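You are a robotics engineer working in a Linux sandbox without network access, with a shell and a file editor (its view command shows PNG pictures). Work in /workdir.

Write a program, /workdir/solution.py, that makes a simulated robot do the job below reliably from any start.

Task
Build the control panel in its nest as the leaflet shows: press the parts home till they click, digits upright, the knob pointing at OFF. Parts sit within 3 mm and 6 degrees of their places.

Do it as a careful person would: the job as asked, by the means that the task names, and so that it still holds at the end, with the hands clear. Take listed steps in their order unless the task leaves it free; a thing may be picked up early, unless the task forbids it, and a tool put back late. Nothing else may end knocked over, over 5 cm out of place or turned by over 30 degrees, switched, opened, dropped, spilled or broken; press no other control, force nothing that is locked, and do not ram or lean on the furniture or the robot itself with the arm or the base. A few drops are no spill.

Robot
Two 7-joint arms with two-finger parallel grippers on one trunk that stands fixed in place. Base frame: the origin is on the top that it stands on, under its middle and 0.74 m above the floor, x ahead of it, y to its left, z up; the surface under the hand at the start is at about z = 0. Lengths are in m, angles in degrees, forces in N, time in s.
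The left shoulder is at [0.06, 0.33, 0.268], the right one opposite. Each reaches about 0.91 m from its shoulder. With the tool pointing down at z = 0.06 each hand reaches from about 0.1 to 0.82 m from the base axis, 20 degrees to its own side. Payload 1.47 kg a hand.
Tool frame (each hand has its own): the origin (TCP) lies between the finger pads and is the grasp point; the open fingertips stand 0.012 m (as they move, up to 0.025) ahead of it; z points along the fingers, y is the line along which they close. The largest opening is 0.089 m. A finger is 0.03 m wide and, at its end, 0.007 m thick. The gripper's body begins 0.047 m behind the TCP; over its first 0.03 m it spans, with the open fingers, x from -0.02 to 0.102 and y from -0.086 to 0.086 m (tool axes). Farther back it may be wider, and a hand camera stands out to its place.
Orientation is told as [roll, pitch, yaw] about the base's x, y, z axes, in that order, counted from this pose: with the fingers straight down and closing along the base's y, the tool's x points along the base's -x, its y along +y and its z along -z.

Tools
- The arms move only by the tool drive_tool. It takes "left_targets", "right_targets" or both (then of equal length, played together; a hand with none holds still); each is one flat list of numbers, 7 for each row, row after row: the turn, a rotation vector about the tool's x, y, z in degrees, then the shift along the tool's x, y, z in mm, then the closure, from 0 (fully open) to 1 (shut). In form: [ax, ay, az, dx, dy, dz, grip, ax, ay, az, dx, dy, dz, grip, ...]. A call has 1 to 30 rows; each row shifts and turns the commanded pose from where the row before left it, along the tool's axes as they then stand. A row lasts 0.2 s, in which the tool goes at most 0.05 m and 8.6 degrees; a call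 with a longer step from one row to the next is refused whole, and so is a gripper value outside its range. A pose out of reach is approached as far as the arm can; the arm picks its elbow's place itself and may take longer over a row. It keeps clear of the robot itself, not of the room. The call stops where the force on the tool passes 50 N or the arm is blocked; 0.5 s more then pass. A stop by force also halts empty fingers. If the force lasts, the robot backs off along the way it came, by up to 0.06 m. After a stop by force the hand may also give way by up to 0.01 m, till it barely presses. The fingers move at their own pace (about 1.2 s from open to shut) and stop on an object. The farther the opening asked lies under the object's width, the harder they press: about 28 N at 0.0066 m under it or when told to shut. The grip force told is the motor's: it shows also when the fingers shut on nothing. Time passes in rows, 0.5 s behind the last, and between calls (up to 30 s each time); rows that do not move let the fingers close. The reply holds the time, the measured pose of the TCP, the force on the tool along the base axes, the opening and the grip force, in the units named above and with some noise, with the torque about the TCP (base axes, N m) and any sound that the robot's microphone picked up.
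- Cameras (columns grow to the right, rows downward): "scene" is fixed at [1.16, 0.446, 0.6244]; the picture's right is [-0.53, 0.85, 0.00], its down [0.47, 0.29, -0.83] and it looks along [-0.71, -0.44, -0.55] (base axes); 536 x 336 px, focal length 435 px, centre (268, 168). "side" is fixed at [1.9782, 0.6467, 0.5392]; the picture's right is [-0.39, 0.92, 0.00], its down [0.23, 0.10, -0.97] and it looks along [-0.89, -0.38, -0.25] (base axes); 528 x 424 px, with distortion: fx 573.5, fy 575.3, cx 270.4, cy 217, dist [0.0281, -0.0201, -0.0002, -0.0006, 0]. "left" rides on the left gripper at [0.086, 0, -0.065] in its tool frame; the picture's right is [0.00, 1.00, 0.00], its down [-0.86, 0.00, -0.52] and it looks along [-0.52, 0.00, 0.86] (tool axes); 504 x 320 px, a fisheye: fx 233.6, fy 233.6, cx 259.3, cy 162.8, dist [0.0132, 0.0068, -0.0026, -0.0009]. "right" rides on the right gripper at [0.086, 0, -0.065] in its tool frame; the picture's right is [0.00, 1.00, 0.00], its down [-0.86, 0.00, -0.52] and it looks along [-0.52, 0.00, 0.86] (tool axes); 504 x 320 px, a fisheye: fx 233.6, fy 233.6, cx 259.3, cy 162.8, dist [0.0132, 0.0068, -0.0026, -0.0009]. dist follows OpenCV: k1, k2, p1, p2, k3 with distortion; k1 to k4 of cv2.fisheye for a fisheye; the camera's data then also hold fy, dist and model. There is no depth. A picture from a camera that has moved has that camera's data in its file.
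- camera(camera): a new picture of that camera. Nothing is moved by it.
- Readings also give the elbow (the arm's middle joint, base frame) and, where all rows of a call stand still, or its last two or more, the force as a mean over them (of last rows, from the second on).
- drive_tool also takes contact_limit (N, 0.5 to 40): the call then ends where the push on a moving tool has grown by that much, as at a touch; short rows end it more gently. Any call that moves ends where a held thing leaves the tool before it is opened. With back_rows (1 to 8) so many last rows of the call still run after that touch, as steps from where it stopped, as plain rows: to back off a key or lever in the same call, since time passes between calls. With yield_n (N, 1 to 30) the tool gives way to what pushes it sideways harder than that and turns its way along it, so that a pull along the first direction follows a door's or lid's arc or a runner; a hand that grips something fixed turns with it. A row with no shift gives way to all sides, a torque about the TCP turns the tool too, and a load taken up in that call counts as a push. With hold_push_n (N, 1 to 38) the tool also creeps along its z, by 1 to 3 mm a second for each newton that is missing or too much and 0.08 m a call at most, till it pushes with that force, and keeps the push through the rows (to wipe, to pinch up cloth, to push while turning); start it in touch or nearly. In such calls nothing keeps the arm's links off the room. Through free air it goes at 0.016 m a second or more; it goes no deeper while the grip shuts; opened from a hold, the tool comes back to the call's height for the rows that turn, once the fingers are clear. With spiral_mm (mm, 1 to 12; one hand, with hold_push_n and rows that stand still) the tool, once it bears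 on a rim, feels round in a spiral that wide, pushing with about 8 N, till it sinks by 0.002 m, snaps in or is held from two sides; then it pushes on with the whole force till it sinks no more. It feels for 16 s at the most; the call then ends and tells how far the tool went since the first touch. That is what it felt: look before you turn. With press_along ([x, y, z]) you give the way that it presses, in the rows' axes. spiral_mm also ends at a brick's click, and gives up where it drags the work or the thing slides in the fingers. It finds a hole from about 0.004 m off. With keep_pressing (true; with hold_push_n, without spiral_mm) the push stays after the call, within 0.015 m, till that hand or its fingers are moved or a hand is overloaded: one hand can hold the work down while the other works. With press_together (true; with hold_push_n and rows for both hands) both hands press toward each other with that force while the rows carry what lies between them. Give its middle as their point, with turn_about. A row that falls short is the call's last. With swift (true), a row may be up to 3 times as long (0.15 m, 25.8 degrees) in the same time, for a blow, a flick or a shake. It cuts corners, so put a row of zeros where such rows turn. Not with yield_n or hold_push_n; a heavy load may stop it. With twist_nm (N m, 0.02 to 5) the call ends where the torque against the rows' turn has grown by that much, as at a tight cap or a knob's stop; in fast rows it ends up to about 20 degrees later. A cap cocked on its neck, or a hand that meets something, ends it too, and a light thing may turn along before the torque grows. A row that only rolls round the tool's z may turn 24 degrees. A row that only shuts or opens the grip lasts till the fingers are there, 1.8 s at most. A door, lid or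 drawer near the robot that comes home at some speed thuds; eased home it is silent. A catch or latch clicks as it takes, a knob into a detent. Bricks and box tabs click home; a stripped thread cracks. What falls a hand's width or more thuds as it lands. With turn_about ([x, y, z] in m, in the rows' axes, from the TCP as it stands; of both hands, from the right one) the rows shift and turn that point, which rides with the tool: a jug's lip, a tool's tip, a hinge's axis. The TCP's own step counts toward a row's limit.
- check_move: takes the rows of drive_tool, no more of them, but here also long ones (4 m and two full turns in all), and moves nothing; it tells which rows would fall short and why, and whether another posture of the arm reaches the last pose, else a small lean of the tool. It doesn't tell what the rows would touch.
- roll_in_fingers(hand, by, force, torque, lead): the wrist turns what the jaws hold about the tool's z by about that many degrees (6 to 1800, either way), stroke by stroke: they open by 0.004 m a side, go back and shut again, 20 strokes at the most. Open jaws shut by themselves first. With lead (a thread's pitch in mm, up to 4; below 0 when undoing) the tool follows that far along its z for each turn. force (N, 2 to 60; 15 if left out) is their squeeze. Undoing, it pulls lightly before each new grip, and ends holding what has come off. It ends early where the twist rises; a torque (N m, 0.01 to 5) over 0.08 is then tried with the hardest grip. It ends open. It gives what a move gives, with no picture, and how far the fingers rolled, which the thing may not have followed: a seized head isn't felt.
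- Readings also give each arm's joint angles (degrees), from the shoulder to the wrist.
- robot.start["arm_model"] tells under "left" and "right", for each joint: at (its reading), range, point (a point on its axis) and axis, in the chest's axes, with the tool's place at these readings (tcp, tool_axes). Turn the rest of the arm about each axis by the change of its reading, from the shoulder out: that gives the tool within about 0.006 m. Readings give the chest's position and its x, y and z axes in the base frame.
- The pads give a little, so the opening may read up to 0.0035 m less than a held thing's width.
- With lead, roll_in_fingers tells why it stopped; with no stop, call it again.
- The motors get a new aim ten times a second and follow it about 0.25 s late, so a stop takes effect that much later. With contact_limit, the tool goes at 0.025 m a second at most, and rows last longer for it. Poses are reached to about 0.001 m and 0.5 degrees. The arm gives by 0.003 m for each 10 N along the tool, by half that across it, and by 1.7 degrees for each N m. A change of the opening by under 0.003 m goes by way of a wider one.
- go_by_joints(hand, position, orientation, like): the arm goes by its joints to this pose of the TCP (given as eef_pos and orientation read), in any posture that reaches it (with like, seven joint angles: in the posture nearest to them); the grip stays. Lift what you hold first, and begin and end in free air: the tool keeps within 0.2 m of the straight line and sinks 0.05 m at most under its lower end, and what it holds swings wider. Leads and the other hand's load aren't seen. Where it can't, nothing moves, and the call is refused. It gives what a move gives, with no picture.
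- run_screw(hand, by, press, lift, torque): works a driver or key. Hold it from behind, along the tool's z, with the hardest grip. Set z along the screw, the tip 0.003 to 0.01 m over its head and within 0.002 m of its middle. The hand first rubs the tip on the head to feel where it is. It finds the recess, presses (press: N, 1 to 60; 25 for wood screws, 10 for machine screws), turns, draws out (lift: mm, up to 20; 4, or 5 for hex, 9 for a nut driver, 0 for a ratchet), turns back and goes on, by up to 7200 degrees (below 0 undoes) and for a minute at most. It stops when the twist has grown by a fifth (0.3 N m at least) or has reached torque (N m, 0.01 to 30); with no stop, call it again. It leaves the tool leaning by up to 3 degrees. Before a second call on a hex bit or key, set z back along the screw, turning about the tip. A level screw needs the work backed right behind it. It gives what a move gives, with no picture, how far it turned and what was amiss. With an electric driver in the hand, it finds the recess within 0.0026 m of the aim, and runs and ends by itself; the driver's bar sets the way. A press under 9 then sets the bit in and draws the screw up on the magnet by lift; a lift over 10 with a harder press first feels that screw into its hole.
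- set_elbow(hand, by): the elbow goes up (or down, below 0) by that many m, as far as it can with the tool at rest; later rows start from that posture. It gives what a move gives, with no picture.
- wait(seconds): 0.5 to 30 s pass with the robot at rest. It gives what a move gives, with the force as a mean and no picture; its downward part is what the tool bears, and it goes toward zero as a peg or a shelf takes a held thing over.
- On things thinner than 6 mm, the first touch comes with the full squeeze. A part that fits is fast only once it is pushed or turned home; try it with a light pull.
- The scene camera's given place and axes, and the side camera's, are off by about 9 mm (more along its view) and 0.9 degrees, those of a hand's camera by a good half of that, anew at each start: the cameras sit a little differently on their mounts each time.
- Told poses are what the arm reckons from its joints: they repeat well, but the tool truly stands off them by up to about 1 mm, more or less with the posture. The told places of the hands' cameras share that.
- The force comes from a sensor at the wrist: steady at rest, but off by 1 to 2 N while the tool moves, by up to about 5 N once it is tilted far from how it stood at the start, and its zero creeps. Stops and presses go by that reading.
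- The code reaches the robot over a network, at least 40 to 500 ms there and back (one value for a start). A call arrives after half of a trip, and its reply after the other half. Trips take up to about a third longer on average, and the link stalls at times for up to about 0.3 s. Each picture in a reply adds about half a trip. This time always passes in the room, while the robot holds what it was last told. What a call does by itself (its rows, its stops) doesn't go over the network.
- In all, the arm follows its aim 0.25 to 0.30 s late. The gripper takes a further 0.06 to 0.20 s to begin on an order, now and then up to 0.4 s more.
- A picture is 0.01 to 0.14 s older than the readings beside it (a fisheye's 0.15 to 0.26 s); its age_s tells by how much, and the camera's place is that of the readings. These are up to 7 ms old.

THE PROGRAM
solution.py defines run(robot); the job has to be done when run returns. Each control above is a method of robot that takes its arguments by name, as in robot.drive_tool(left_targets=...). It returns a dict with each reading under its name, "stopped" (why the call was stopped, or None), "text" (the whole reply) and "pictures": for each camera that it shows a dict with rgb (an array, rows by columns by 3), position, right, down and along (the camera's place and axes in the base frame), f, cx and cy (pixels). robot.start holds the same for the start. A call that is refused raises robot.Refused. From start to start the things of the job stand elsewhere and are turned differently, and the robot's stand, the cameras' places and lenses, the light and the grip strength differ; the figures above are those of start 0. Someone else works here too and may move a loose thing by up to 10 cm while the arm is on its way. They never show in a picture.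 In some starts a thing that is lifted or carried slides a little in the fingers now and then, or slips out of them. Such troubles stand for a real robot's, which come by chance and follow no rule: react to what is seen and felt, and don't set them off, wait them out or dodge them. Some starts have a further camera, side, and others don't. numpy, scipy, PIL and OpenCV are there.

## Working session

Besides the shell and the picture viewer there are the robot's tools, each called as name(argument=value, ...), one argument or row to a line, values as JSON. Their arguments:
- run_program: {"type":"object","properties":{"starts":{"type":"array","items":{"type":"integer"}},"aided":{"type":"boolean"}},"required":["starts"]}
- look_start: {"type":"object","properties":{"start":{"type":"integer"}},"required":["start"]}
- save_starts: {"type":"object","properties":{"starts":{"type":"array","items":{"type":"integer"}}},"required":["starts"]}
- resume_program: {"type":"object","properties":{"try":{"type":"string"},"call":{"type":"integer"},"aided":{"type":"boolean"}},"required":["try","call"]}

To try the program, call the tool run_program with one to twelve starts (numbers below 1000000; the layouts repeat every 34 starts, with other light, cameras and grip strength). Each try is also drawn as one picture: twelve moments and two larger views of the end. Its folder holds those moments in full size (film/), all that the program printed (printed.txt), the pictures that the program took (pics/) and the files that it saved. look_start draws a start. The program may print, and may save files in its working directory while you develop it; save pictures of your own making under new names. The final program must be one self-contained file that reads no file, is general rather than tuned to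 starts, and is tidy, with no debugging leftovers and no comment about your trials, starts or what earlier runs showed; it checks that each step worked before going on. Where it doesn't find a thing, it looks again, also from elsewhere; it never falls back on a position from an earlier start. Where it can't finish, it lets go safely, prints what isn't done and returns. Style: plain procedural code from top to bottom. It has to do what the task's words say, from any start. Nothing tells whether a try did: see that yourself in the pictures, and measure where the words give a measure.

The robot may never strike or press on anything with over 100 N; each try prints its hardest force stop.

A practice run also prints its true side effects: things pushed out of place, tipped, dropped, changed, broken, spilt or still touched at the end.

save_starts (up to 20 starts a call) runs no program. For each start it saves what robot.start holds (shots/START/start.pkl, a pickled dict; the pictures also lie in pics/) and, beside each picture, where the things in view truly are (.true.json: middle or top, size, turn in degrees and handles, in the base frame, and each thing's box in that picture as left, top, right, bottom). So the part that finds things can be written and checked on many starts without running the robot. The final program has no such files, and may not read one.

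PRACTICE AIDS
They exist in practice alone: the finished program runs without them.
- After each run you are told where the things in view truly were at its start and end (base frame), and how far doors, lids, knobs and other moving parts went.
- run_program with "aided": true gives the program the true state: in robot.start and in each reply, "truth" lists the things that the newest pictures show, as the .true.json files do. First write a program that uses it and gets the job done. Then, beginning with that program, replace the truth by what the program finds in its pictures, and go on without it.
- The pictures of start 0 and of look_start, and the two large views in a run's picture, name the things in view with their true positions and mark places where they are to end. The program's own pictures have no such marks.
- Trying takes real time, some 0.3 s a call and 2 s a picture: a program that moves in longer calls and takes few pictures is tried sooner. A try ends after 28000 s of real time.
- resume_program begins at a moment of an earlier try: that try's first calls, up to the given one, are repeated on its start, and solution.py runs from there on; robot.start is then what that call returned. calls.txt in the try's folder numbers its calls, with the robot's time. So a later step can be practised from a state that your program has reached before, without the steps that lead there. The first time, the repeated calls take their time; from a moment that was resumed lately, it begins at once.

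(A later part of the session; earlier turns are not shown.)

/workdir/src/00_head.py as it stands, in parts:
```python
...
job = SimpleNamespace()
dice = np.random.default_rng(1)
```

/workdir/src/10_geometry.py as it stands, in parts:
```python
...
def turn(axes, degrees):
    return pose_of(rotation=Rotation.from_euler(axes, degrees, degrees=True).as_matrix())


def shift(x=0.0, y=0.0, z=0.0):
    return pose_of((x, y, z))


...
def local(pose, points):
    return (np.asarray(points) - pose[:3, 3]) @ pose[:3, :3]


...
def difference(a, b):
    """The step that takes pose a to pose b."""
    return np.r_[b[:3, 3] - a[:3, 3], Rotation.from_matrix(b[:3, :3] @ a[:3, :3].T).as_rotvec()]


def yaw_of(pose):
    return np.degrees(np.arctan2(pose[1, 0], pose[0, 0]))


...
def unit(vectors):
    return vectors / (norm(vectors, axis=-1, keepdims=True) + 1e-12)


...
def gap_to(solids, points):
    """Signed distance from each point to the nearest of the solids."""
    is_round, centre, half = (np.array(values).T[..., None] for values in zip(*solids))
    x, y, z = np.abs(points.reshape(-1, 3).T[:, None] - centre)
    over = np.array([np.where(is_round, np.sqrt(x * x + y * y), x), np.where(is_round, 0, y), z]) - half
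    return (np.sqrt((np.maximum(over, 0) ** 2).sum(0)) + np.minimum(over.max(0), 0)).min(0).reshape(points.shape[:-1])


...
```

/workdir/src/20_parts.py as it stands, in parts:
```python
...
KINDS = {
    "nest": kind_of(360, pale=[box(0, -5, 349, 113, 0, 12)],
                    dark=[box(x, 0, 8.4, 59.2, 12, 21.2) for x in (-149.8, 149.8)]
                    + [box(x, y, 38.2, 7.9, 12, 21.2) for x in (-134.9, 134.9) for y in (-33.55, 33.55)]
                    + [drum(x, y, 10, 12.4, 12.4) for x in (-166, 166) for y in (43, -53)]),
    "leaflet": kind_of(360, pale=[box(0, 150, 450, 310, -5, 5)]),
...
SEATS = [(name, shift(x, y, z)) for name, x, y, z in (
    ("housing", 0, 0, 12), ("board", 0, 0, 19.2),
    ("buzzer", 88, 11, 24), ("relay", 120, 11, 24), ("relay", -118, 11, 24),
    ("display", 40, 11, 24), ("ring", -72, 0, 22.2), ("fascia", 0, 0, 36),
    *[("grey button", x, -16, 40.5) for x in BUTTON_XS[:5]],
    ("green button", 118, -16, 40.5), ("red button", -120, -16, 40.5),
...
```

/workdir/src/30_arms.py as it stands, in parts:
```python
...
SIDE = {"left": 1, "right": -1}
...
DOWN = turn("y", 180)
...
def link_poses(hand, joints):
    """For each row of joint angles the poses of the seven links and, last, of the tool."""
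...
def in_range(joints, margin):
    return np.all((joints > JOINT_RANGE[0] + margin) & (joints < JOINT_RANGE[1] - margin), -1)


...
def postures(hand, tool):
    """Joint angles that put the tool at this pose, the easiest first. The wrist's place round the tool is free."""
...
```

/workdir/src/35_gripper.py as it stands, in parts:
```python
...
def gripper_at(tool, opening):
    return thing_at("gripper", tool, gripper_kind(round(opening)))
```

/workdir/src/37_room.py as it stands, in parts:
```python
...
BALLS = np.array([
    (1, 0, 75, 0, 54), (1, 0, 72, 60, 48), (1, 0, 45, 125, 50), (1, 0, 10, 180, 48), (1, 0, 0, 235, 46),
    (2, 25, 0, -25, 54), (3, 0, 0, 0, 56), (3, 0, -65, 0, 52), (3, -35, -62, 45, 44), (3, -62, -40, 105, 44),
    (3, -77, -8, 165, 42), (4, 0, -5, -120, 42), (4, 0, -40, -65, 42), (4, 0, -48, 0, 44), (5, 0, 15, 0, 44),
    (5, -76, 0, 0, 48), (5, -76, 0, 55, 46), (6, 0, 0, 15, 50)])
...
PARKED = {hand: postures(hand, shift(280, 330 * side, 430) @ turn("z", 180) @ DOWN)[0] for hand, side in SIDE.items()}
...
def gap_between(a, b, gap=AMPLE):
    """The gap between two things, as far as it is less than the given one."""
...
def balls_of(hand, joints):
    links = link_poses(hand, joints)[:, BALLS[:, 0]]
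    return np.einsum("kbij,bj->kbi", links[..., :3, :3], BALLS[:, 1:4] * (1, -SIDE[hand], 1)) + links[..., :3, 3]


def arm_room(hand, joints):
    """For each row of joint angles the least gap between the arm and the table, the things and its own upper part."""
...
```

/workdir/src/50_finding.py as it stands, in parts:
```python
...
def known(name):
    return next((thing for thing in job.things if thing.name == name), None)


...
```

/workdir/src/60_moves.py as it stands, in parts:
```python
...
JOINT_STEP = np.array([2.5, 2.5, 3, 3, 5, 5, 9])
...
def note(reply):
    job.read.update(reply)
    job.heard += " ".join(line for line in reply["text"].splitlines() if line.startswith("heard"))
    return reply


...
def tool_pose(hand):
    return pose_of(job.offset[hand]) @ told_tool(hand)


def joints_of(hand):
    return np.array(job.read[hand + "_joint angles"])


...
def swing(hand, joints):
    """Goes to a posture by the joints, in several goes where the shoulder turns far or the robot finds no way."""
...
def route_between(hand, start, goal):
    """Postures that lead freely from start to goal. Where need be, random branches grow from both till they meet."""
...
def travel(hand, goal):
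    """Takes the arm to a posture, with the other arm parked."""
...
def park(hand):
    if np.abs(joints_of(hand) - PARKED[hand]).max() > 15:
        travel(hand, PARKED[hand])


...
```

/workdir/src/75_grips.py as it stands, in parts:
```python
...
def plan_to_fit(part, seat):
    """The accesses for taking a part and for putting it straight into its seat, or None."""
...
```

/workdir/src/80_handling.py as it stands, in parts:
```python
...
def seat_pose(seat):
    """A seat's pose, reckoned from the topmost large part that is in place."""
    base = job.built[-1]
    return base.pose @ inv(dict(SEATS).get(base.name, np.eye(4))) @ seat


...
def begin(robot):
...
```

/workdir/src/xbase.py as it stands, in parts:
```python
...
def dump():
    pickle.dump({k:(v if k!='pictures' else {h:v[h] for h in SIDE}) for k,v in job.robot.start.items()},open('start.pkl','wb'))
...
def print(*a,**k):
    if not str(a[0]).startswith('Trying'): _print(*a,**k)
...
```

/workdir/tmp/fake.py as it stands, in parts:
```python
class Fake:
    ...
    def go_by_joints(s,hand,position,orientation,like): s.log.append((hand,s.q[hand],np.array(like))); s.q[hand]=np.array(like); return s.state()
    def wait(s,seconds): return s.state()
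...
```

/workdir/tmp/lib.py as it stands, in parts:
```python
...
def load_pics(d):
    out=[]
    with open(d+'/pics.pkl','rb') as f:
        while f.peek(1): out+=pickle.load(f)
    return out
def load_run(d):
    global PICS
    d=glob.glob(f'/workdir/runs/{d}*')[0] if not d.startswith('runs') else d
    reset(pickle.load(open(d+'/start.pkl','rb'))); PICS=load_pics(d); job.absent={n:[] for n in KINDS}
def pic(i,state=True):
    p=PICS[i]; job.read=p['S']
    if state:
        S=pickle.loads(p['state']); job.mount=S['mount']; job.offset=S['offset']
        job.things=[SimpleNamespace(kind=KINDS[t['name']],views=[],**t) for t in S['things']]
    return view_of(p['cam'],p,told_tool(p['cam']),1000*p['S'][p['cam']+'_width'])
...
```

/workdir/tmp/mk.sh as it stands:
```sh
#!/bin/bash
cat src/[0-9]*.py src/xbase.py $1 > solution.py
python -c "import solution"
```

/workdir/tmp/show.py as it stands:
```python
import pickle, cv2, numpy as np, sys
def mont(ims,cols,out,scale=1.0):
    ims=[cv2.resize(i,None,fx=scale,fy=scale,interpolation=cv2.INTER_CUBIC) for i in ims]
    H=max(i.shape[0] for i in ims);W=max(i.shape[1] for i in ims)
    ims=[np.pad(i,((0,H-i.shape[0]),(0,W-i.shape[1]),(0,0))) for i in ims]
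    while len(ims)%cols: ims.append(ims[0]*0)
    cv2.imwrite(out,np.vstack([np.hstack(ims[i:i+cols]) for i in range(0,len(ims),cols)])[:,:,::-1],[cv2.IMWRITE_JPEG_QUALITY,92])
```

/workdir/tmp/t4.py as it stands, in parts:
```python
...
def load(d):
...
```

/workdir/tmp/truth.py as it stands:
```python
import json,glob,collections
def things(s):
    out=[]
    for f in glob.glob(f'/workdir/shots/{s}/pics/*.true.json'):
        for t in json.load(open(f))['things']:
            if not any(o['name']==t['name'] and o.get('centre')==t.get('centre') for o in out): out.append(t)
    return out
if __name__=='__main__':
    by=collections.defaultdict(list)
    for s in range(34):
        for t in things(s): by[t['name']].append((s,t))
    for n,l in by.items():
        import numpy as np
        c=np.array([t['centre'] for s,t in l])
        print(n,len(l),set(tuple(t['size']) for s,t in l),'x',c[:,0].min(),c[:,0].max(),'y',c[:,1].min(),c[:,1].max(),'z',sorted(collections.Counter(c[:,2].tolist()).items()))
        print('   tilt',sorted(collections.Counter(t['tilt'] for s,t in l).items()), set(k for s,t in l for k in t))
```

```bash
cd /workdir; awk '$1>=672 && $1<=690' runs/029_start54/trace.txt | cut -c1-170; grep -n REFUSED runs/029_start54/trace.txt | tail -3; tail -n 16 runs/029_start54/log.txt | cut -c1-170; grep -l "leant" runs/0*/trace.txt; cat tmp/ar.py
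```

```text
673 go_by r {} [ 107.4 -135.7   95.9] [-17.2, 4.5, -52.0] w 66.1 F [-0.7, 0.4, 0.1] [ 52 -33  14 168  22  60 -79]  
676 go_by r {} [ 95.3 -72.6 181.4] [-3.7, 0.0, 10.9] w 66.1 F [-1.0, -0.1, 0.3] [  94  -38  -10  157   -8   65 -101]  
677 go_by r {} [ 74.    8.8 246.5] [-3.5, -13.4, 63.6] w 66.1 F [-0.8, 0.1, 0.3] [ 134  -42  -33  146  -37   68 -123]  
678 go_by r {} [  66.5 -123.3   97. ] [-0.2, -0.2, 108.7] w 66.1 F [-0.9, 0.4, 0.4] [ 138  -75  -59  173  -58   79 -157]  
679 drive r {} [  66.7 -123.1   97.2] [-0.2, -0.1, 108.6] w 50.8 F [-0.9, 0.4, 0.3] [ 138  -75  -59  173  -58   79 -157]  
682 drive r {} [  66.1 -123.7   61.2] [0.0, 0.3, 108.6] w 50.8 F [-1.0, 0.2, 0.4] [ 138  -70  -69  175  -67   72 -156]  
683 drive r {} [  66.3 -123.    60.1] [0.2, -0.4, 109.1] w 50.8 F [-1.1, 0.2, 0.0] [ 137  -70  -70  175  -68   72 -157]  
684 drive r {'contact_limit': 5} [  66.3 -123.3   32.9] [-0.1, 0.1, 108.6] w 50.8 F [-1.1, 0.3, 0.3] [ 140  -64  -78  175  -76   66 -153]  
685 drive r {} [  66.4 -123.1   32.9] [-0.1, 0.0, 108.6] w 34.3 F [-0.8, -0.1, 0.3] [ 140  -64  -78  175  -76   66 -154]  
686 drive r {} [  65.8 -123.2   98.1] [0.1, 0.2, 108.6] w 34.3 F [-0.9, 0.1, -0.1] [ 138  -74  -59  172  -57   79 -157]  
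687 go_by r {} [ 134.1 -111.3   99.1] [-9.5, -7.5, 87.7] w 34.3 F [-1.0, 0.2, 0.1] [ 123  -75  -56  176  -68   76 -145] stopped (right hand): the arm was blocked (upper a
688 go_by r {} [  66.  -123.7   98.1] [-0.1, 0.0, 108.7] w 34.3 F [-0.9, 0.2, -0.1] [ 138  -75  -59  173  -58   79 -157]  ['the right upper arm leant on something, up to 
659/131  grip [0.1 0.1 -0. 0. -0. 0. ] 0.0
663/132  in hand [-0.3 0.2 -0.1 0. -0.3 0.1] [0.83] | true [-0.7 0.4 0. ] tilt 0/0 yaw 0
665/132  base [0.5 0.3 0.1] touch [-0.5 -0.1 0.6] [-0.9, 0.2, -4.0] heard: snap
669/133  seated [0. 0.4 0. ] [0.73] heard: snap | true [0.1 -0.5 0.2] tilt 0/0 yaw 0
675/135 KNOB [69.1 -131.6 -0. ] yaw -131.3 tilt 0.0 0.62 1.72 1266 
681/136  hover [0.2 0.3 -0. -0. 0. 0.1] [0.72] 
685/136  grip [-0.1 -0. 0.3 0. -0.1 -0.1] -0.7
690/137  in hand [0.7 0.1 0.2 -0.1 2.7 -3.4] [0.7] 
692/137  laid [-0.2 0.4 0.6 -0.1 0.2 -0.3] [-1.1, 0.5, 2.8]
694/137 HITCH the right arm was stopped on its way
702/139 KNOB [68.5 -131.5 -0. ] yaw -130.9 tilt 0.0 0.61 1.74 1314 
707/140  hover [-0.2 0.2 -0. -0. -0. 0.2] [0.7] 
712/140  grip [-0.3 -0.2 -0.4 0.1 -0.1 0. ] -0.3
718/141  in hand [1. 0.1 0.3 -0. 2.9 1.1] [0.71] 
721/141  base [-0.5 0.6 -0. ] touch [0.2 0.4 -1. ] [-0.9, 0.3, 1.2] heard: snap
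725/142  seated [-0.1 0. 0.4] [0.66] heard: snap 
runs/026_start33/trace.txt
runs/029_start44/trace.txt
runs/029_start54/trace.txt
exec(open('tmp/lib.py').read())
def detail(h,q):
    B=balls_of(h,np.array(q,float))[0]; o=[]
    for t in job.things:
        g=gap_to(t.kind.solids,local(t.pose,B))-BALLS[:,4]
        if t.name=='column': g[:4]=99
        if g.min()<70: o.append((t.name,int(g.argmin()),round(g.min()),B[g.argmin()].round().tolist()))
    G=gripper_at(link_poses(h,np.array(q,float))[0,-1],30)
    print(h,q,'room',arm_room(h,np.array(q,float)).round(),o,[(t.name,round(g)) for t in job.things if (g:=gap_between(G,t,40))<40])
if __name__=='__main__':
    load_run('026_start33'); pic(186)
    for q in ([86,-34,20,166,7,66,100],[115,-38,28,162,7,74,137],[126,-38,26,160,4,75,148],[115,-34,5,129,-23,144,20]): detail('right',q)
    load_run('026_start26'); pic(80)
    for q in ([70,58,5,57,29,65,84],[69,58,5,56,28,66,80],[67,55,10,62,25,60,88],[96,-39,-35,174,-20,73,16],[81,-50,-39,173,-19,79,42]): detail('right',q)
    load_run('026_start50'); pic(114); detail('left',[43,47,43,94,-38,54,-143])
```

View /workdir/runs/029_start54/film.png

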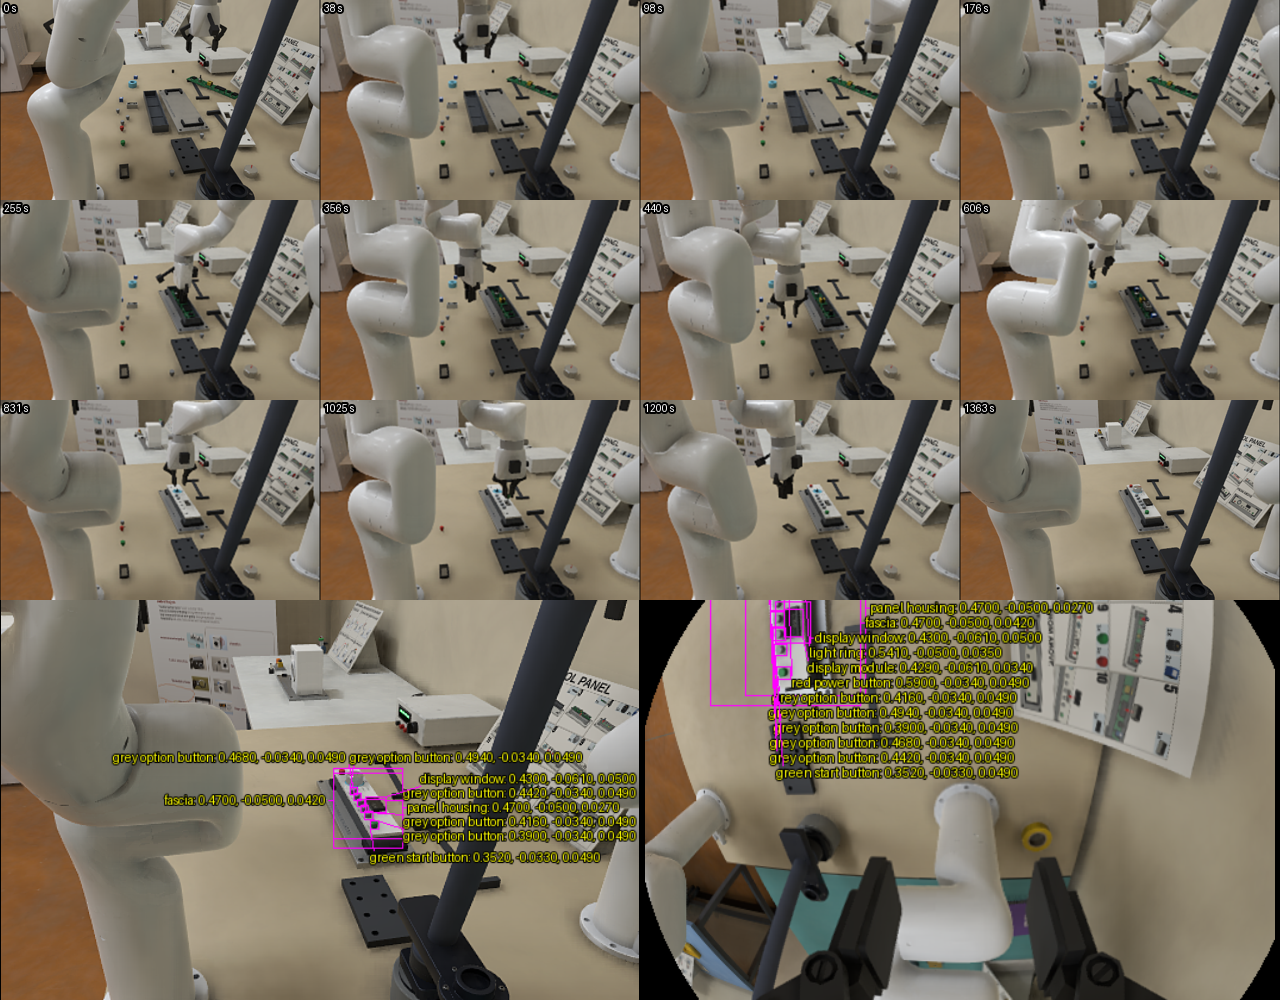

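```bash
cd /workdir && cat > tmp/wl.py <<'E'
exec(open('tmp/lib.py').read()); import re
ALL=[]
for d in sorted(glob.glob('runs/0[2-9]*')):
    if not os.path.exists(d+'/pics.pkl') or not os.path.exists(d+'/trace.txt') or d<'runs/023': continue
    f=d+'/last.pkl'
    if not os.path.exists(f): pickle.dump(load_pics(d)[-1]['state'],open(f,'wb'))
    S=pickle.loads(pickle.load(open(f,'rb'))); T={t['name']:t['pose'] for t in S['things']}
    for l in open(d+'/trace.txt'):
        m=re.match(r'(\d+) \w+ ([lr]) .*F \[.*?\] \[(.*?)\]',l)
        if m:
            h={'l':'left','r':'right'}[m[2]]; q=np.array(m[3].split(),float); ALL.append((d[5:],int(m[1]),h,q,T['nest'],T['leaflet'],'leant' in l and 'blocked' in l))
pickle.dump(ALL,open('tmp/wl.pkl','wb'))
R=[]
for d,n,h,q,N,L,hit in ALL:
    B=balls_of(h,q)[0]; P=local(N,B); y=P[:,1]+BALLS[:,4]; g=gap_to(KINDS['leaflet'].solids,local(L,B))-BALLS[:,4]
    s=f"{d} {n} {h[0]} {q.astype(int)} ball {y.argmax()} y {y.max():.0f} at {P[y.argmax()].round()} leaflet {g.min():.0f} b{g.argmin()} nest {N[:2,3].round()} {yaw_of(N):.0f}"
    if hit: print('HIT',s,local(N,L[:3,3]).round())
    else: R.append((y.max(),d,y.argmax(),s))
seen=set()
for y,d,b,s in sorted(R,reverse=True):
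    if (d,b) not in seen and len(seen)<22: seen.add((d,b)); print(s)
E
python tmp/wl.py
```

```text
HIT 026_start33 846 r [115 -38  28 162   7  74 137] ball 6 y 527 at [321. 471. 527.] leaflet 88 b2 nest [419.  -0.] 180 [ 30. 294.  -0.]
HIT 026_start33 919 r [126 -38  26 160   4  75 148] ball 6 y 515 at [294. 459. 528.] leaflet 77 b2 nest [419.  -0.] 180 [ 30. 294.  -0.]
HIT 029_start44 565 r [-59  -2  25  89 -57 -28  96] ball 13 y 552 at [105. 508. 697.] leaflet 161 b0 nest [468. -51.] -180 [-40. 286.  -0.]
HIT 029_start54 687 r [ 123  -75  -56  176  -68   76 -145] ball 6 y 543 at [223. 487. 372.] leaflet 2 b7 nest [469. -50.] -180 [-20. 326.  -0.]
026_start33 572 r [122 -39  30 160   6  76 146] ball 6 y 526 at [302. 470. 524.] leaflet 79 b2 nest [419.  -0.] 180
026_start33 1131 r [ 96 -36  27 123 -12 133  62] ball 5 y 524 at [356. 470. 498.] leaflet 111 b2 nest [419.  -0.] 180
029_start54 694 r [ 133  -78  -58  175  -58   78 -156] ball 6 y 511 at [185. 455. 356.] leaflet -3 b7 nest [469. -50.] -180
025_start36 346 r [  36  -35   -2  158   20   70 -130] ball 7 y 511 at [421. 459. 537.] leaflet 145 b0 nest [418.   0.] 180
026_start33 129 r [  36  -35   -2  159   20   70 -130] ball 7 y 511 at [423. 459. 537.] leaflet 130 b0 nest [419.  -0.] 180
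025_start39 30 r [ 40 -21   5 148 -19  40  58] ball 7 y 511 at [309. 459. 562.] leaflet 138 b0 nest [369.  50.] -180
026_start21 366 r [  36  -35   -2  159   20   70 -130] ball 7 y 511 at [424. 459. 537.] leaflet 165 b0 nest [420.  -0.] 180
024_start11 429 r [  36  -35   -2  159   20   70 -130] ball 7 y 510 at [422. 458. 537.] leaflet 160 b13 nest [418.  -0.] 180
024_start11 719 r [ 83 -33  34 168   9  63 149] ball 5 y 510 at [388. 456. 504.] leaflet 160 b2 nest [418.  -0.] 180
026_start40 494 r [ 34 -34  -4 136  10  83 -63] ball 7 y 509 at [473. 457. 538.] leaflet 234 b0 nest [469.  -0.] 180
025_start36 480 r [ 98 -33 -11 164 -24  56  96] ball 5 y 508 at [336. 454. 506.] leaflet 120 b2 nest [418.   0.] 180
029_start54 691 r [ 133  -72  -70  177  -70   70 -154] ball 5 y 503 at [220. 449. 359.] leaflet 7 b7 nest [469. -50.] -180
026_start38 653 r [ 51 -32   6 143 -13  79  50] ball 7 y 501 at [479. 449. 548.] leaflet 284 b0 nest [519.  -1.] 180
029_start44 564 r [-74 -14  32  91 -66 -38 112] ball 13 y 499 at [156. 455. 748.] leaflet 144 b0 nest [468. -51.] -180
024_start18 646 r [ 83 -40  -5 172  -6  62  -5] ball 7 y 492 at [359. 440. 522.] leaflet 216 b3 nest [469. -50.] -180
026_start40 393 r [ 78 -29   4 155 -20  67 127] ball 5 y 490 at [433. 436. 514.] leaflet 226 b3 nest [469.  -0.] 180
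029_start49 152 r [ 38 -32  10 120 -18  85  58] ball 7 y 488 at [505. 436. 550.] leaflet 279 b0 nest [519.   0.] -180
025_start39 178 r [ 58 -18  18 146 -18  61 121] ball 4 y 487 at [348. 441. 491.] leaflet 142 b0 nest [369.  50.] -180
029_start44 835 r [ 70 -39   1 135   1 104 -65] ball 7 y 487 at [397. 435. 529.] leaflet 250 b3 nest [468. -51.] -180
029_start54 693 r [ 136  -66  -78  177  -79   64 -152] ball 7 y 486 at [156. 434. 339.] leaflet 31 b7 nest [469. -50.] -180
029_start44 828 r [ 94 -40   9 136 -10 101 -69] ball 5 y 486 at [402. 432. 489.] leaflet 208 b3 nest [468. -51.] -180
029_start51 467 r [  30  -24   -9  151   20   63 -124] ball 7 y 485 at [494. 433. 553.] leaflet 148 b13 nest [520.  -0.] -180
```

```bash
cd /workdir && ls -la runs/029_start54 | head -20; sed -n '686,689p' runs/029_start54/calls.txt | cut -c1-400; grep -n " r {" runs/029_start44/trace.txt | awk -F: '$2+0>=535 && $2+0<=570' | cut -c1-150; grep -c REFUSED runs/029*/trace.txt; grep REFUSED runs/029_start44/trace.txt | head
```

```text
total 72072
drwxr-xr-x  4 agent agent     4096 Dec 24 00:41 .
drwxr-xr-x 80 agent agent     4096 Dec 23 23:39 ..
-rw-r--r--  1 agent agent    15655 Jan  1  1970 calls.txt
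drwxr-xr-x  2 agent agent     4096 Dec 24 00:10 film
-rw-r--r--  1 agent agent  1559219 Jan  1  1970 film.png
-rw-r--r--  1 agent agent     9119 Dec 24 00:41 last.pkl
-rw-r--r--  1 agent agent    12122 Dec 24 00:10 log.txt
drwxr-xr-x  2 agent agent    12288 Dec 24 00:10 pics
-rw-r--r--  1 agent agent 71044352 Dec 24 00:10 pics.pkl
-rw-r--r--  1 agent agent       64 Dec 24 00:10 printed.txt
-rw-r--r--  1 agent agent    80226 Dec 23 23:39 solution.py
-rw-r--r--  1 agent agent   974279 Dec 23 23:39 start.pkl
-rw-r--r--  1 agent agent    58534 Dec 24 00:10 trace.txt
686 1288.6 s drive_tool
687 1291.1 s go_by_joints
688 1292.4 s go_by_joints
689 1293.6 s wait
313:535 go_by r {} [ 279.2 -330.3  429.4] [-0.3, 0.1, 179.6] w 6.0 F [0.6, 0.5, 0.0] [ -1 -45   0 120   0 105   0]  
316:540 go_by r {} [ 234.2 -280.4  139.5] [-22.8, -18.5, -54.9] w 6.0 F [0.4, 0.6, 0.7] [ 45 -34  -8 162 -20  78 -73]  
317:541 go_by r {} [ 152.9 -180.9  122.2] [-22.1, -9.7, -3.5] w 6.0 F [0.0, 0.8, 0.6] [ 76 -36  -1 166 -14  71 -92]  
318:542 go_by r {} [  33.6 -156.4  105.7] [-19.3, -3.3, 47.4] w 6.0 F [0.1, 0.7, 0.2] [ 108  -39    5  170   -9   65 -111]  
319:543 go_by r {} [ -34.5 -207.5  131.5] [-26.8, 20.7, 70.2] w 6.0 F [-0.5, 0.8, 1.0] [ 126  -25    1  158    1   80 -129]  
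320:546 go_by r {} [  57.7 -181.8  155.9] [-27.7, -5.8, 31.5] w 6.0 F [-0.5, 0.7, 0.7] [ 104  -41    5  163   -9   83 -100]  
321:547 go_by r {} [ 99.4 -48.  292.2] [-4.8, -18.6, 4.5] w 6.0 F [0.0, 0.6, -0.2] [ 91 -36   5 139 -16  82 -86]  
322:548 go_by r {} [ 257.6 -163.8  361.2] [5.0, -8.3, -90.5] w 6.0 F [0.3, 0.8, -0.1] [ 45 -40   3 129  -8  94 -44]  
323:549 go_by r {} [ 278.9 -331.1  429.4] [0.1, 0.1, 180.0] w 6.0 F [0.4, 0.7, -0.5] [  0 -45   0 120   0 105   0]  
333:563 go_by r {} [ 620.2 -390.2  620.6] [-72.6, 64.6, 101.6] w 6.0 F [-0.7, -0.3, 1.8] [-116  -36   57   92  -81  -56  142]  
334:564 go_by r {} [ 560.7 -435.5  792.4] [-126.2, 57.0, 55.5] w 6.0 F [-0.5, -1.4, 2.5] [-74 -14  32  91 -66 -38 112]  
335:565 go_by r {} [ 615.6 -508.2  759.4] [-118.8, 53.3, 57.3] w 6.0 F [-0.7, -1.4, 2.8] [-59  -2  25  89 -57 -28  96] stopped (right hand): the arm w
336:566 go_by r {} [ 730.4 -447.7  636.5] [-85.4, 25.0, 78.8] w 6.0 F [-0.9, -0.4, 1.8] [-28   6  14  89 -47  -1 110]  ['the right forearm leant on so
337:567 go_by r {} [ 771.2 -284.3  445.9] [-55.5, 5.7, 84.1] w 6.0 F [-0.9, 0.5, 0.5] [ -3  14   9  90 -34  26 122]  ['stops so far: 1']
338:568 go_by r {} [666.3 -94.5 260.9] [-24.5, 4.7, 81.4] w 6.0 F [-1.0, 1.8, 0.5] [ 26  21   1  90 -22  52 135]  ['stops so far: 1']
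339:569 go_by r {} [448.2  16.2 146. ] [-0.1, 23.0, 82.6] w 6.0 F [0.0, 0.8, 0.6] [ 53  29  -6  90 -10  80 148]  ['stops so far: 1']
runs/029_start41/trace.txt:0
runs/029_start44/trace.txt:0
runs/029_start46/trace.txt:0
runs/029_start49/trace.txt:0
runs/029_start51/trace.txt:0
runs/029_start53/trace.txt:1
runs/029_start54/trace.txt:0
runs/029_start60/trace.txt:0
runs/029_start67/trace.txt:0
```

```bash
cd /workdir && awk '$1>=702 && $1<=719' runs/029_start54/trace.txt | cut -c1-150; cat > tmp/c.py <<'E'
exec(open('tmp/lib.py').read())
load_run('029_start54'); pic(135); job.built=[known('nest')]+[t for t in job.things if t.seated and t.kind.large]; k=known('knob')
take,put=plan_to_fit(k,seat_pose(SEATS[-1][1])); print(take.hand,take.joints,take.cost,put.joints)
pic(136); k=known('knob'); job.held['right']=k; q=np.array([138,-74,-59,172,-57,79,-157.])
for i in range(4):
    r=route_between('right',q,put.joints); print(np.round(r))
for s in np.linspace(0,.5,11):
    x=q+s*(r[0]-q); T=link_poses('right',x)[0,-1]; print(x.round(),T[:3,3].round(),arm_room('right',x),[(t.name,round(g)) for t in job.things[:4] if (g:=gap_between(gripper_at(T,34),t,60))<60])
E
python tmp/c.py
```

```text
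703 go_by r {} [ 137.2 -136.8  138.4] [-9.6, 26.7, 76.0] w 50.4 F [-0.9, -0.3, 0.5] [ 118  -28  -39  152  -22   80 -162]  ['hardest press of base, tru
704 go_by r {} [  65.4 -123.1   97.4] [0.1, 0.1, 108.9] w 50.4 F [-0.7, -0.2, 0.1] [ 138  -75  -59  172  -58   79 -157]  ['hardest press of base, trun
705 drive r {} [  65.8 -123.1   97.5] [0.1, 0.1, 108.8] w 50.4 F [-0.5, 0.1, 0.4] [ 138  -75  -59  172  -58   79 -157]  ['hardest press of base, trunk
708 drive r {} [  65.1 -123.5   60.7] [-0.1, -0.2, 109.3] w 50.4 F [-0.9, 0.0, 0.2] [ 138  -70  -69  175  -68   72 -156]  ['hardest press of base, tru
709 drive r {} [  65.2 -122.6   60.6] [-0.1, -0.2, 109.3] w 50.4 F [-0.8, 0.1, 0.4] [ 138  -70  -69  175  -68   72 -156]  ['hardest press of base, tru
710 drive r {} [  65.9 -122.8   60.4] [0.2, 0.3, 109.3] w 50.4 F [-0.7, 0.0, 0.3] [ 139  -70  -70  174  -67   72 -156]  ['hardest press of base, trunk
711 drive r {'contact_limit': 5} [  65.  -123.4   32. ] [0.0, 0.0, 109.3] w 50.4 F [-0.6, 0.1, 0.6] [ 141  -65  -79  175  -76   66 -154]  ['hardest pr
712 drive r {} [  65.1 -123.2   32.2] [-0.1, -0.1, 109.3] w 34.7 F [-0.8, 0.3, 0.4] [ 141  -65  -79  175  -76   66 -154]  ['hardest press of base, tru
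713 drive r {} [  65.  -123.8   98.6] [-0.1, -0.1, 109.3] w 34.7 F [-1.2, 0.3, 0.1] [ 138  -75  -58  173  -57   79 -158]  ['hardest press of base, tru
714 go_by r {} [176.9  54.7 199. ] [1.4, -9.7, 37.7] w 34.7 F [-0.8, 0.1, 0.0] [ 128  -26  -49  140  -32   53 -119]  ['hardest press of base, trunk or
715 go_by r {} [375.8  42.6 231.1] [11.3, 8.4, -131.8] w 34.7 F [-1.0, -0.1, 0.6] [ 82  -2 -28 120 -16  55  16]  ['hardest press of base, trunk or arm
716 go_by r {} [546.7 -42.6 146.9] [0.0, 0.1, 59.9] w 34.7 F [-1.0, 0.1, 0.5] [ 31  23   0 101   0  56 151]  ['hardest press of base, trunk or arm so 
719 drive r {} [545.4 -42.9 111.8] [-0.3, -3.1, 61.0] w 34.7 F [-0.9, 0.5, 0.3] [ 30  23   0 107   2  47 148]  ['hardest press of base, trunk or arm s
right [ 140.16  -78.33  -61.    172.2   -59.83   82.18 -155.38] 3.4194034522946195 [ 30.65  22.61  -0.04 100.95  -0.01  56.48 150.73]
[[114.  -7. -45. 125. -47.  77. -28.]
 [ 31.  23.  -0. 101.  -0.  56. 151.]]
[[123. -31. -18. 154. -67. 113.  25.]
 [ 31.  23.  -0. 101.  -0.  56. 151.]]
[[129. -23. -53. 142. -67.  67. -52.]
 [ 31.  23.  -0. 101.  -0.  56. 151.]]
[[ 127.  -36.  -34.  122.  -81.   86. -151.]
 [  31.   23.   -0.  101.   -0.   56.  151.]]
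[ 138.  -74.  -59.  172.  -57.   79. -157.] [  69. -124.   98.] [16.69] [('column', 46)]
[ 137.  -72.  -58.  169.  -58.   79. -157.] [  91. -109.  108.] [16.6] [('pole', 58)]
[ 137.  -70.  -56.  167.  -59.   80. -156.] [113. -95. 119.] [16.77] [('pole', 60)]
[ 136.  -68.  -55.  164.  -61.   80. -156.] [135. -82. 132.] [17.2] [('pole foot', 56)]
[ 136.  -66.  -54.  162.  -62.   80. -156.] [156. -69. 146.] [17.9] []
[ 135.  -65.  -53.  159.  -63.   81. -155.] [176. -58. 161.] [18.86] []
[ 135.  -63.  -51.  157.  -64.   81. -155.] [196. -48. 178.] [20.1] []
[ 134.  -61.  -50.  154.  -66.   81. -155.] [214. -38. 195.] [21.6] []
[ 134.  -59.  -49.  152.  -67.   82. -155.] [232. -29. 214.] [23.38] []
[ 133.  -57.  -48.  149.  -68.   82. -154.] [248. -20. 234.] [25.42] []
[ 132.  -55.  -46.  147.  -69.   82. -154.] [264. -13. 255.] [27.74] []
```

```bash
cd /workdir && cat > tmp/c.py <<'E'
exec(open('tmp/lib.py').read()); from scipy.optimize import least_squares
def dev(h,a,b):
    P=link_poses(h,np.linspace(a,b,40))[:,-1,:3,3]; u=unit(P[-1]-P[0]); d=P-P[0]; s=np.clip(d@u,0,norm(P[-1]-P[0]))
    return norm(d-s[:,None]*u,axis=1).max().round(),(min(P[0,2],P[-1,2])-P[:,2].min()).round()
T=link_poses('right',np.array([-116,-36,57,92,-81,-56,142.]))[0,-1]; S=set()
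for i in range(300):
    r=least_squares(lambda q:difference(link_poses('right',q)[0,-1],T)*(1,1,1,200,200,200),PARKED['right']+dice.normal(0,(20,20,25,25,50,50,80)),max_nfev=30)
    if r.cost<1 and abs(r.x[0])<55 and in_range(r.x,5):
        k=(round(r.x[0]/20),r.x[5]>0,r.x[1]>0)
        if k not in S: S.add(k); print(r.x.round(),dev('right',PARKED['right'],r.x))
load_run('029_start44'); pic(114); job.read['right_width']=.006
for i in range(5): print(np.round(route_between('right',PARKED['right'],np.array([53,29,-6,90,-10,80,148.]))).tolist())
E
python tmp/c.py;  awk '$1>=569 && $1<=574' runs/029_start44/trace.txt | cut -c1-150; grep -A3 "565/115" runs/029_start44/log.txt | cut -c1-150
```

```text
[  6. -19. -11. 119.  -1.  -3.  23.] (np.float64(52.0), np.float64(0.0))
[-34. -20.  28. 112.  63.   5. -28.] (np.float64(120.0), np.float64(0.0))
[ -36.   -8.   17.   85. -141.  -25.  169.] (np.float64(178.0), np.float64(0.0))
[ 19. -20. -26. 117. -35.  -1.  52.] (np.float64(64.0), np.float64(0.0))
[-13. -18.  10. 116.  40.  -0. -11.] (np.float64(92.0), np.float64(0.0))
[ 38. -24. -42. 112. -63.   5.  73.] (np.float64(90.0), np.float64(0.0))
[ 28. -21. -34. 115. -49.   1.  63.] (np.float64(77.0), np.float64(0.0))
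[-26. -19.  22. 114.  56.   3. -24.] (np.float64(112.0), np.float64(0.0))
[  54.   84. -141.  114.  129.   82.  -20.] (np.float64(351.0), np.float64(208.0))
[  39.  -10.  -37.   83.  160.  -23. -141.] (np.float64(215.0), np.float64(0.0))
[ 51. -29. -50. 111. -76.  12.  80.] (np.float64(99.0), np.float64(0.0))
[ -52.   -9.   29.   87. -130.  -26.  160.] (np.float64(166.0), np.float64(0.0))
[[53.0, 29.0, -6.0, 90.0, -10.0, 80.0, 148.0]]
[[53.0, 29.0, -6.0, 90.0, -10.0, 80.0, 148.0]]
[[53.0, 29.0, -6.0, 90.0, -10.0, 80.0, 148.0]]
[[53.0, 29.0, -6.0, 90.0, -10.0, 80.0, 148.0]]
[[53.0, 29.0, -6.0, 90.0, -10.0, 80.0, 148.0]]
569 go_by r {} [448.2  16.2 146. ] [-0.1, 23.0, 82.6] w 6.0 F [0.0, 0.8, 0.6] [ 53  29  -6  90 -10  80 148]  ['stops so far: 1']
572 go_by r {} [415.9  63.7 116.2] [22.7, 38.9, 139.6] w 6.0 F [-0.4, 0.9, 1.2] [ 58  44   5  76 -32  95 119]  ['stops so far: 1']
565/115 HITCH the right arm was stopped on its way
697/145 GREY BUTTON [255.4 -37.1 18. ] yaw 161.1 tilt 180.0 0.49 1.29 1585 | true [0.6 1.1 0. ] tilt 180/180
697/145 MOVE grey button left [254.8 -45.1 28. ] yaw -93.9 tilt 180.0 -> [366.2 181.8 27. ] yaw -120.0 tilt 120.0
701/146  hover [-0.6 0.5 -0. 0. 0. -0. ] [0.45] | true [1.2 0.6 0. ] tilt 180/180
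```

```bash
cd /workdir && cat > tmp/g.py <<'E'
exec(open('tmp/lib.py').read()); import re
G=[];D=[]
for d in sorted(glob.glob('runs/0[2-9]*')):
    if not os.path.exists(d+'/trace.txt') or d<'runs/023' or not os.path.exists(d+'/calls.txt'): continue
    tm={int(w[0]):float(w[1]) for l in open(d+'/calls.txt') if (w:=l.split()) and w[0].isdigit()}; last={}; prev=None
    for l in open(d+'/trace.txt'):
        m=re.match(r'(\d+) (\w+) ([lr]) .*F \[.*?\] \[(.*?)\]',l)
        if not m: continue
        n=int(m[1]); h={'l':'left','r':'right'}[m[3]]; q=np.array(m[4].split(),float)
        if h in last and n in tm and n-1 in tm: (G if m[2]=='go_by' else D).append((d[5:],n,h,last[h],q,tm[n]-tm[n-1],prev==(n-1,'go_by',h)))
        last[h]=q; prev=(n,m[2],h)
pickle.dump((G,D),open('tmp/g.pkl','wb')); print(len(G))
for d,n,h,a,b,t,c in G:
    if abs(a[0]-b[0])>62 or abs(b[2])>95 or abs(b[4])>110: print(d,n,h,a,b,round(t,1))
X=np.array([[*abs(b-a),t] for d,n,h,a,b,t,c in G if c]); m=X[:,:7].max(1)
for lo in range(0,300,20):
    s=X[(m>=lo)&(m<lo+20),7]
    if len(s): print(lo,len(s),np.percentile(s,[0,10,50,90,99,100]).round(1))
E
python tmp/g.py
```

```text
7302
026_start21 540 left [ 67. -42.  24. 138. -20.  65.  51.] [  96.  -49.   41.  122.  129.  -86. -106.] 4.3
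029_start44 563 right [  0. -45.   0. 120.   0. 105.   0.] [-116.  -36.   57.   92.  -81.  -56.  142.] 4.4
0 13 [1.2 1.2 1.5 2.4 2.7 2.7]
20 507 [0.  1.3 1.7 2.4 3.3 4.4]
40 393 [ 0.1  1.2  1.9  2.7  3.8 16. ]
60 233 [ 0.1  1.3  2.2  2.7  4.  18.9]
80 47 [0.  1.5 2.7 3.2 4.1 4.1]
100 19 [1.1 1.5 3.2 3.7 3.8 3.8]
120 23 [0.4 1.4 3.6 4.  4.6 4.7]
140 15 [0.1 0.6 3.9 4.3 4.4 4.4]
160 6 [2.2 3.1 4.3 4.8 4.8 4.8]
180 4 [1.1 2.2 4.7 5.  5.2 5.2]
200 1 [5.1 5.1 5.1 5.1 5.1 5.1]
260 1 [6.1 6.1 6.1 6.1 6.1 6.1]
```

```bash
cd /workdir && cat > tmp/x1.py <<'E'

import re
def run(robot):
    begin(robot); h='left'
    def check(hand,poses):
        poses=[tool_pose(hand)]+list(poses); rows=[]
        for a,b in zip(poses,poses[1:]):
            s=difference(np.eye(4),inv(a)@b); rows+=np.r_[np.degrees(s[3:]),s[:3],job.closure[hand]].round(4).tolist()
        return robot.check_move(**{hand+'_targets':rows})['text'].replace('left hand would fall short: ','').replace('every row is in reach','ok')
    def go(q):
        q=np.array(q,float); a=joints_of(h); P=link_poses(h,np.linspace(a,q,21))[:,-1]; goal=P[-1]; c=check(h,P[1:])
        t=robot.wait(seconds=0.5)['time']
        P=P[:,:3,3]; u=unit(P[-1]-P[0]); d=P-P[0]; s=np.clip(d@u,0,norm(P[-1]-P[0]))
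        try: r=note(robot.go_by_joints(hand=h,position=(goal[:3,3]/1000).tolist(),orientation=Rotation.from_matrix((goal@DOWN)[:3,:3]).as_euler('xyz',degrees=True).tolist(),like=q.tolist()))
        except robot.Refused as e: print(q.astype(int).tolist(),'REFUSED',c[-100:]); return
        print(q.astype(int).tolist(),'off',round(np.abs(joints_of(h)-q).max()),'step',round(np.abs(a-q).max()),'len',round(norm(np.diff(P,axis=0),axis=1).sum()),'dev',round(norm(d-s[:,None]*u,axis=1).max()),'t',round(r['time']-t,1),r['stopped'] or '',c[c.find('(')+1:][:70])
    for x in SIDE: swing(x,np.array([15,-10,0,100,0,90,joints_of(x)[6]]))
    for x in SIDE: park(x)
    for j6,j7 in ((20,23),(5,23),(-3,23),(-10,23),(-30,23),(-3,0),(-3,90),(-3,170)):
        go([6,-19,-11,119,-1,j6,j7]); travel(h,PARKED[h])
    for q in ([-34,-20,28,112,63,5,-28],[19,-20,-26,117,-35,-1,52],[38,-24,-42,112,-63,5,73],[28,-21,-34,115,-49,1,63]):
        go(q); travel(h,PARKED[h])
    travel(h,postures(h,shift(250,100,150)@turn('z',180)@DOWN)[0])
    for z in (150,300): print('pole',z,check(h,[shift(250,0,z)@turn('z',180)@DOWN,shift(0,0,z)@turn('z',180)@DOWN]))
    A=np.array([138,-74,-59,172,-57,79,-157.]); B=np.array([31,23,0,101,0,56,151.])
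    for i in range(12):
        travel(h,A); w=route_between(h,A,B)[0]
        while abs(w[0]-A[0])>=55: w=(w+A)/2
        go(w)
    travel(h,PARKED[h])
E
tmp/mk.sh tmp/x1.py
```

```text
(no output)
```

run_program(
  starts=[54],
  aided=true,
)

```text
start 54: the program ran to its end; ended at 259 s after 126 calls; force stops 0; side effects: none; picture: runs/030_start54/film.png
truly, at the start (base frame, m): panel housing middle [0.464, 0.064, 0.015], turned 178.0 degrees; circuit board middle [0.64, -0.252, 0.028], turned -147.0 degrees; light ring middle [0.733, 0.121, 0.013], turned 125.0 degrees; relay middle [0.586, 0.187, 0.009], turned 83.0 degrees; relay middle [0.832, 0.093, 0.009], turned -25.0 degrees; display module middle [0.519, 0.147, 0.01], turned 82.0 degrees; buzzer middle [0.884, -0.121, 0.009], turned -130.0 degrees; fascia middle [0.312, -0.2, 0.016], turned -11.0 degrees; red power button middle [0.356, 0.202, 0.009], turned 59.0 degrees; grey option button middle [0.485, 0.207, 0.009], turned 146.0 degrees; grey option button middle [0.105, 0.084, 0.009], turned -32.0 degrees; grey option button middle [0.393, 0.197, 0.009], turned 97.0 degrees; grey option button middle [0.426, 0.174, 0.009], turned -170.0 degrees; grey option button middle [0.259, -0.06, 0.009], turned 152.0 degrees; green start button middle [0.269, 0.205, 0.009], turned -166.0 degrees; display window middle [0.141, 0.212, 0.006], turned -3.0 degrees
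truly, at the end (base frame, m): panel housing middle [0.464, 0.064, 0.015], turned 178.0 degrees; circuit board middle [0.64, -0.252, 0.028], turned -147.0 degrees; light ring middle [0.733, 0.121, 0.013], turned 125.0 degrees; relay middle [0.586, 0.187, 0.009], turned 83.0 degrees; relay middle [0.832, 0.093, 0.009], turned -25.0 degrees; display module middle [0.519, 0.147, 0.01], turned 82.0 degrees; buzzer middle [0.884, -0.121, 0.009], turned -130.0 degrees; fascia middle [0.312, -0.2, 0.016], turned -11.0 degrees; red power button middle [0.356, 0.202, 0.009], turned 59.0 degrees; grey option button middle [0.485, 0.207, 0.009], turned 146.0 degrees; grey option button middle [0.105, 0.084, 0.009], turned -32.0 degrees; grey option button middle [0.393, 0.197, 0.009], turned 97.0 degrees; grey option button middle [0.426, 0.174, 0.009], turned -170.0 degrees; grey option button middle [0.259, -0.06, 0.009], turned 152.0 degrees; green start button middle [0.269, 0.205, 0.009], turned -166.0 degrees; display window middle [0.141, 0.212, 0.006], turned -3.0 degrees
[6, -19, -11, 119, -1, 20, 23] off 1 step 85 len 356 dev 23 t 2.6  ok
[6, -19, -11, 119, -1, 5, 23] off 2 step 100 len 393 dev 42 t 2.9  ok
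[6, -19, -11, 119, -1, -3, 23] off 122 step 108 len 414 dev 53 t 4.2  ok
[6, -19, -11, 119, -1, -10, 23] off 69 step 115 len 431 dev 63 t 3.2  ok
[6, -19, -11, 119, -1, -30, 23] off 61 step 135 len 486 dev 98 t 3.7  ok
[6, -19, -11, 119, -1, -3, 0] off 116 step 108 len 413 dev 53 t 3.8  ok
[6, -19, -11, 119, -1, -3, 90] off 120 step 108 len 413 dev 52 t 4.1  ok
[6, -19, -11, 119, -1, -3, 170] off 94 step 170 len 413 dev 53 t 3.1  ok
[-34, -20, 28, 112, 63, 5, -28] off 92 step 100 len 488 dev 120 t 3.7  ok
[19, -20, -26, 117, -35, -1, 52] off 108 step 106 len 424 dev 63 t 4.2  ok
[38, -24, -42, 112, -63, 5, 73] off 88 step 100 len 457 dev 90 t 4.1  ok
[28, -21, -34, 115, -49, 1, 63] off 98 step 104 len 439 dev 77 t 4.1  ok
pole 150 row 2 (row 2: the arm would meet the robot's body; short by 0.04 m and 0.0 degrees; no clear posture reaches the last pose from here; it does with the tool turned by [-21.0, 21.0, 0.0] degrees about the base axes)
pole 300 ok
[84, -25, -29, 136, -28, 67, -3] off 3 step 155 len 306 dev 10 t 4.0  ok
[84, -25, -29, 136, -28, 67, -3] off 3 step 155 len 306 dev 11 t 3.9  ok
[84, -25, -29, 136, -28, 67, -3] off 3 step 155 len 306 dev 11 t 4.0  ok
[84, -25, -29, 136, -28, 67, -3] off 3 step 154 len 306 dev 11 t 3.9  ok
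[84, -25, -29, 136, -28, 67, -3] off 3 step 155 len 305 dev 11 t 4.0  ok
[84, -25, -29, 136, -28, 67, -3] off 3 step 154 len 306 dev 11 t 4.0  ok
[84, -25, -29, 136, -28, 67, -3] off 3 step 155 len 305 dev 10 t 4.0  ok
[84, -25, -29, 136, -28, 67, -3] off 3 step 155 len 306 dev 11 t 4.0  ok
[84, -25, -29, 136, -28, 67, -3] off 2 step 155 len 306 dev 10 t 4.0  ok
[84, -25, -29, 136, -28, 67, -3] off 4 step 155 len 307 dev 11 t 4.0  ok
[84, -25, -29, 136, -28, 67, -3] off 3 step 154 len 306 dev 10 t 3.9  ok
[84, -25, -29, 136, -28, 67, -3] off 2 step 154 len 306 dev 10 t 4.0  ok
```

```bash
cd /workdir; cat > tmp/x1.py <<'E'

def run(robot):
    begin(robot); h='left'
    def go(q):
        a=joints_of(h); goal=link_poses(h,q)[0,-1]; t=job.read['time']
        try: r=note(robot.go_by_joints(hand=h,position=(goal[:3,3]/1000).tolist(),orientation=Rotation.from_matrix((goal@DOWN)[:3,:3]).as_euler('xyz',degrees=True).tolist(),like=q.tolist()))
        except robot.Refused as e: return 'REFUSED'
        return f"j6 {q[5]:.0f} s{np.abs(a-q).max():.0f} o{np.abs(joints_of(h)-q).max():.0f} t{r['time']-t:.1f}{r['stopped'] or ''}"
    def stages(q,k):
        q=np.array(q,float); a=joints_of(h); o=[]
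        for s in np.linspace(a,q,int((np.abs(q-a)/JOINT_STEP).max()/k)+2)[1:]:
            o.append(go(s))
            if np.abs(joints_of(h)-s).max()>30: break
        print(k,' | '.join(o))
    for x in SIDE: swing(x,np.array([15,-10,0,100,0,90,joints_of(x)[6]]))
    for x in SIDE: park(x)
    for q,k in (([6,-19,-11,119,-1,-3,23],10),([6,-19,-11,119,-1,-30,23],10),([6,-19,-11,119,-1,-30,23],6),([6,-19,-11,119,-1,-15,23],4),([-34,-20,28,112,63,5,-28],10),([28,-21,-34,115,-49,1,63],10),([28,-21,-34,115,-49,1,63],5),([10,35,0,120,0,-30,0],10),([10,35,0,120,0,-2,0],10),([10,35,0,120,0,-2,0],50),([10,35,0,120,0,-30,0],50)):
        stages(q,k); travel(h,PARKED[h])
    A=np.array([138,-74,-59,172,-57,79,-157.])
    for w in ([114,-7,-45,125,-47,77,-28],[123,-31,-18,154,-67,113,25],[129,-23,-53,142,-67,67,-52],[127,-36,-34,122,-81,86,-151]):
        for r in route_between(h,joints_of(h),A): stages(r,8)
        stages(w,8)
    travel(h,PARKED[h])
E
tmp/mk.sh tmp/x1.py
```

```text
(no output)
```

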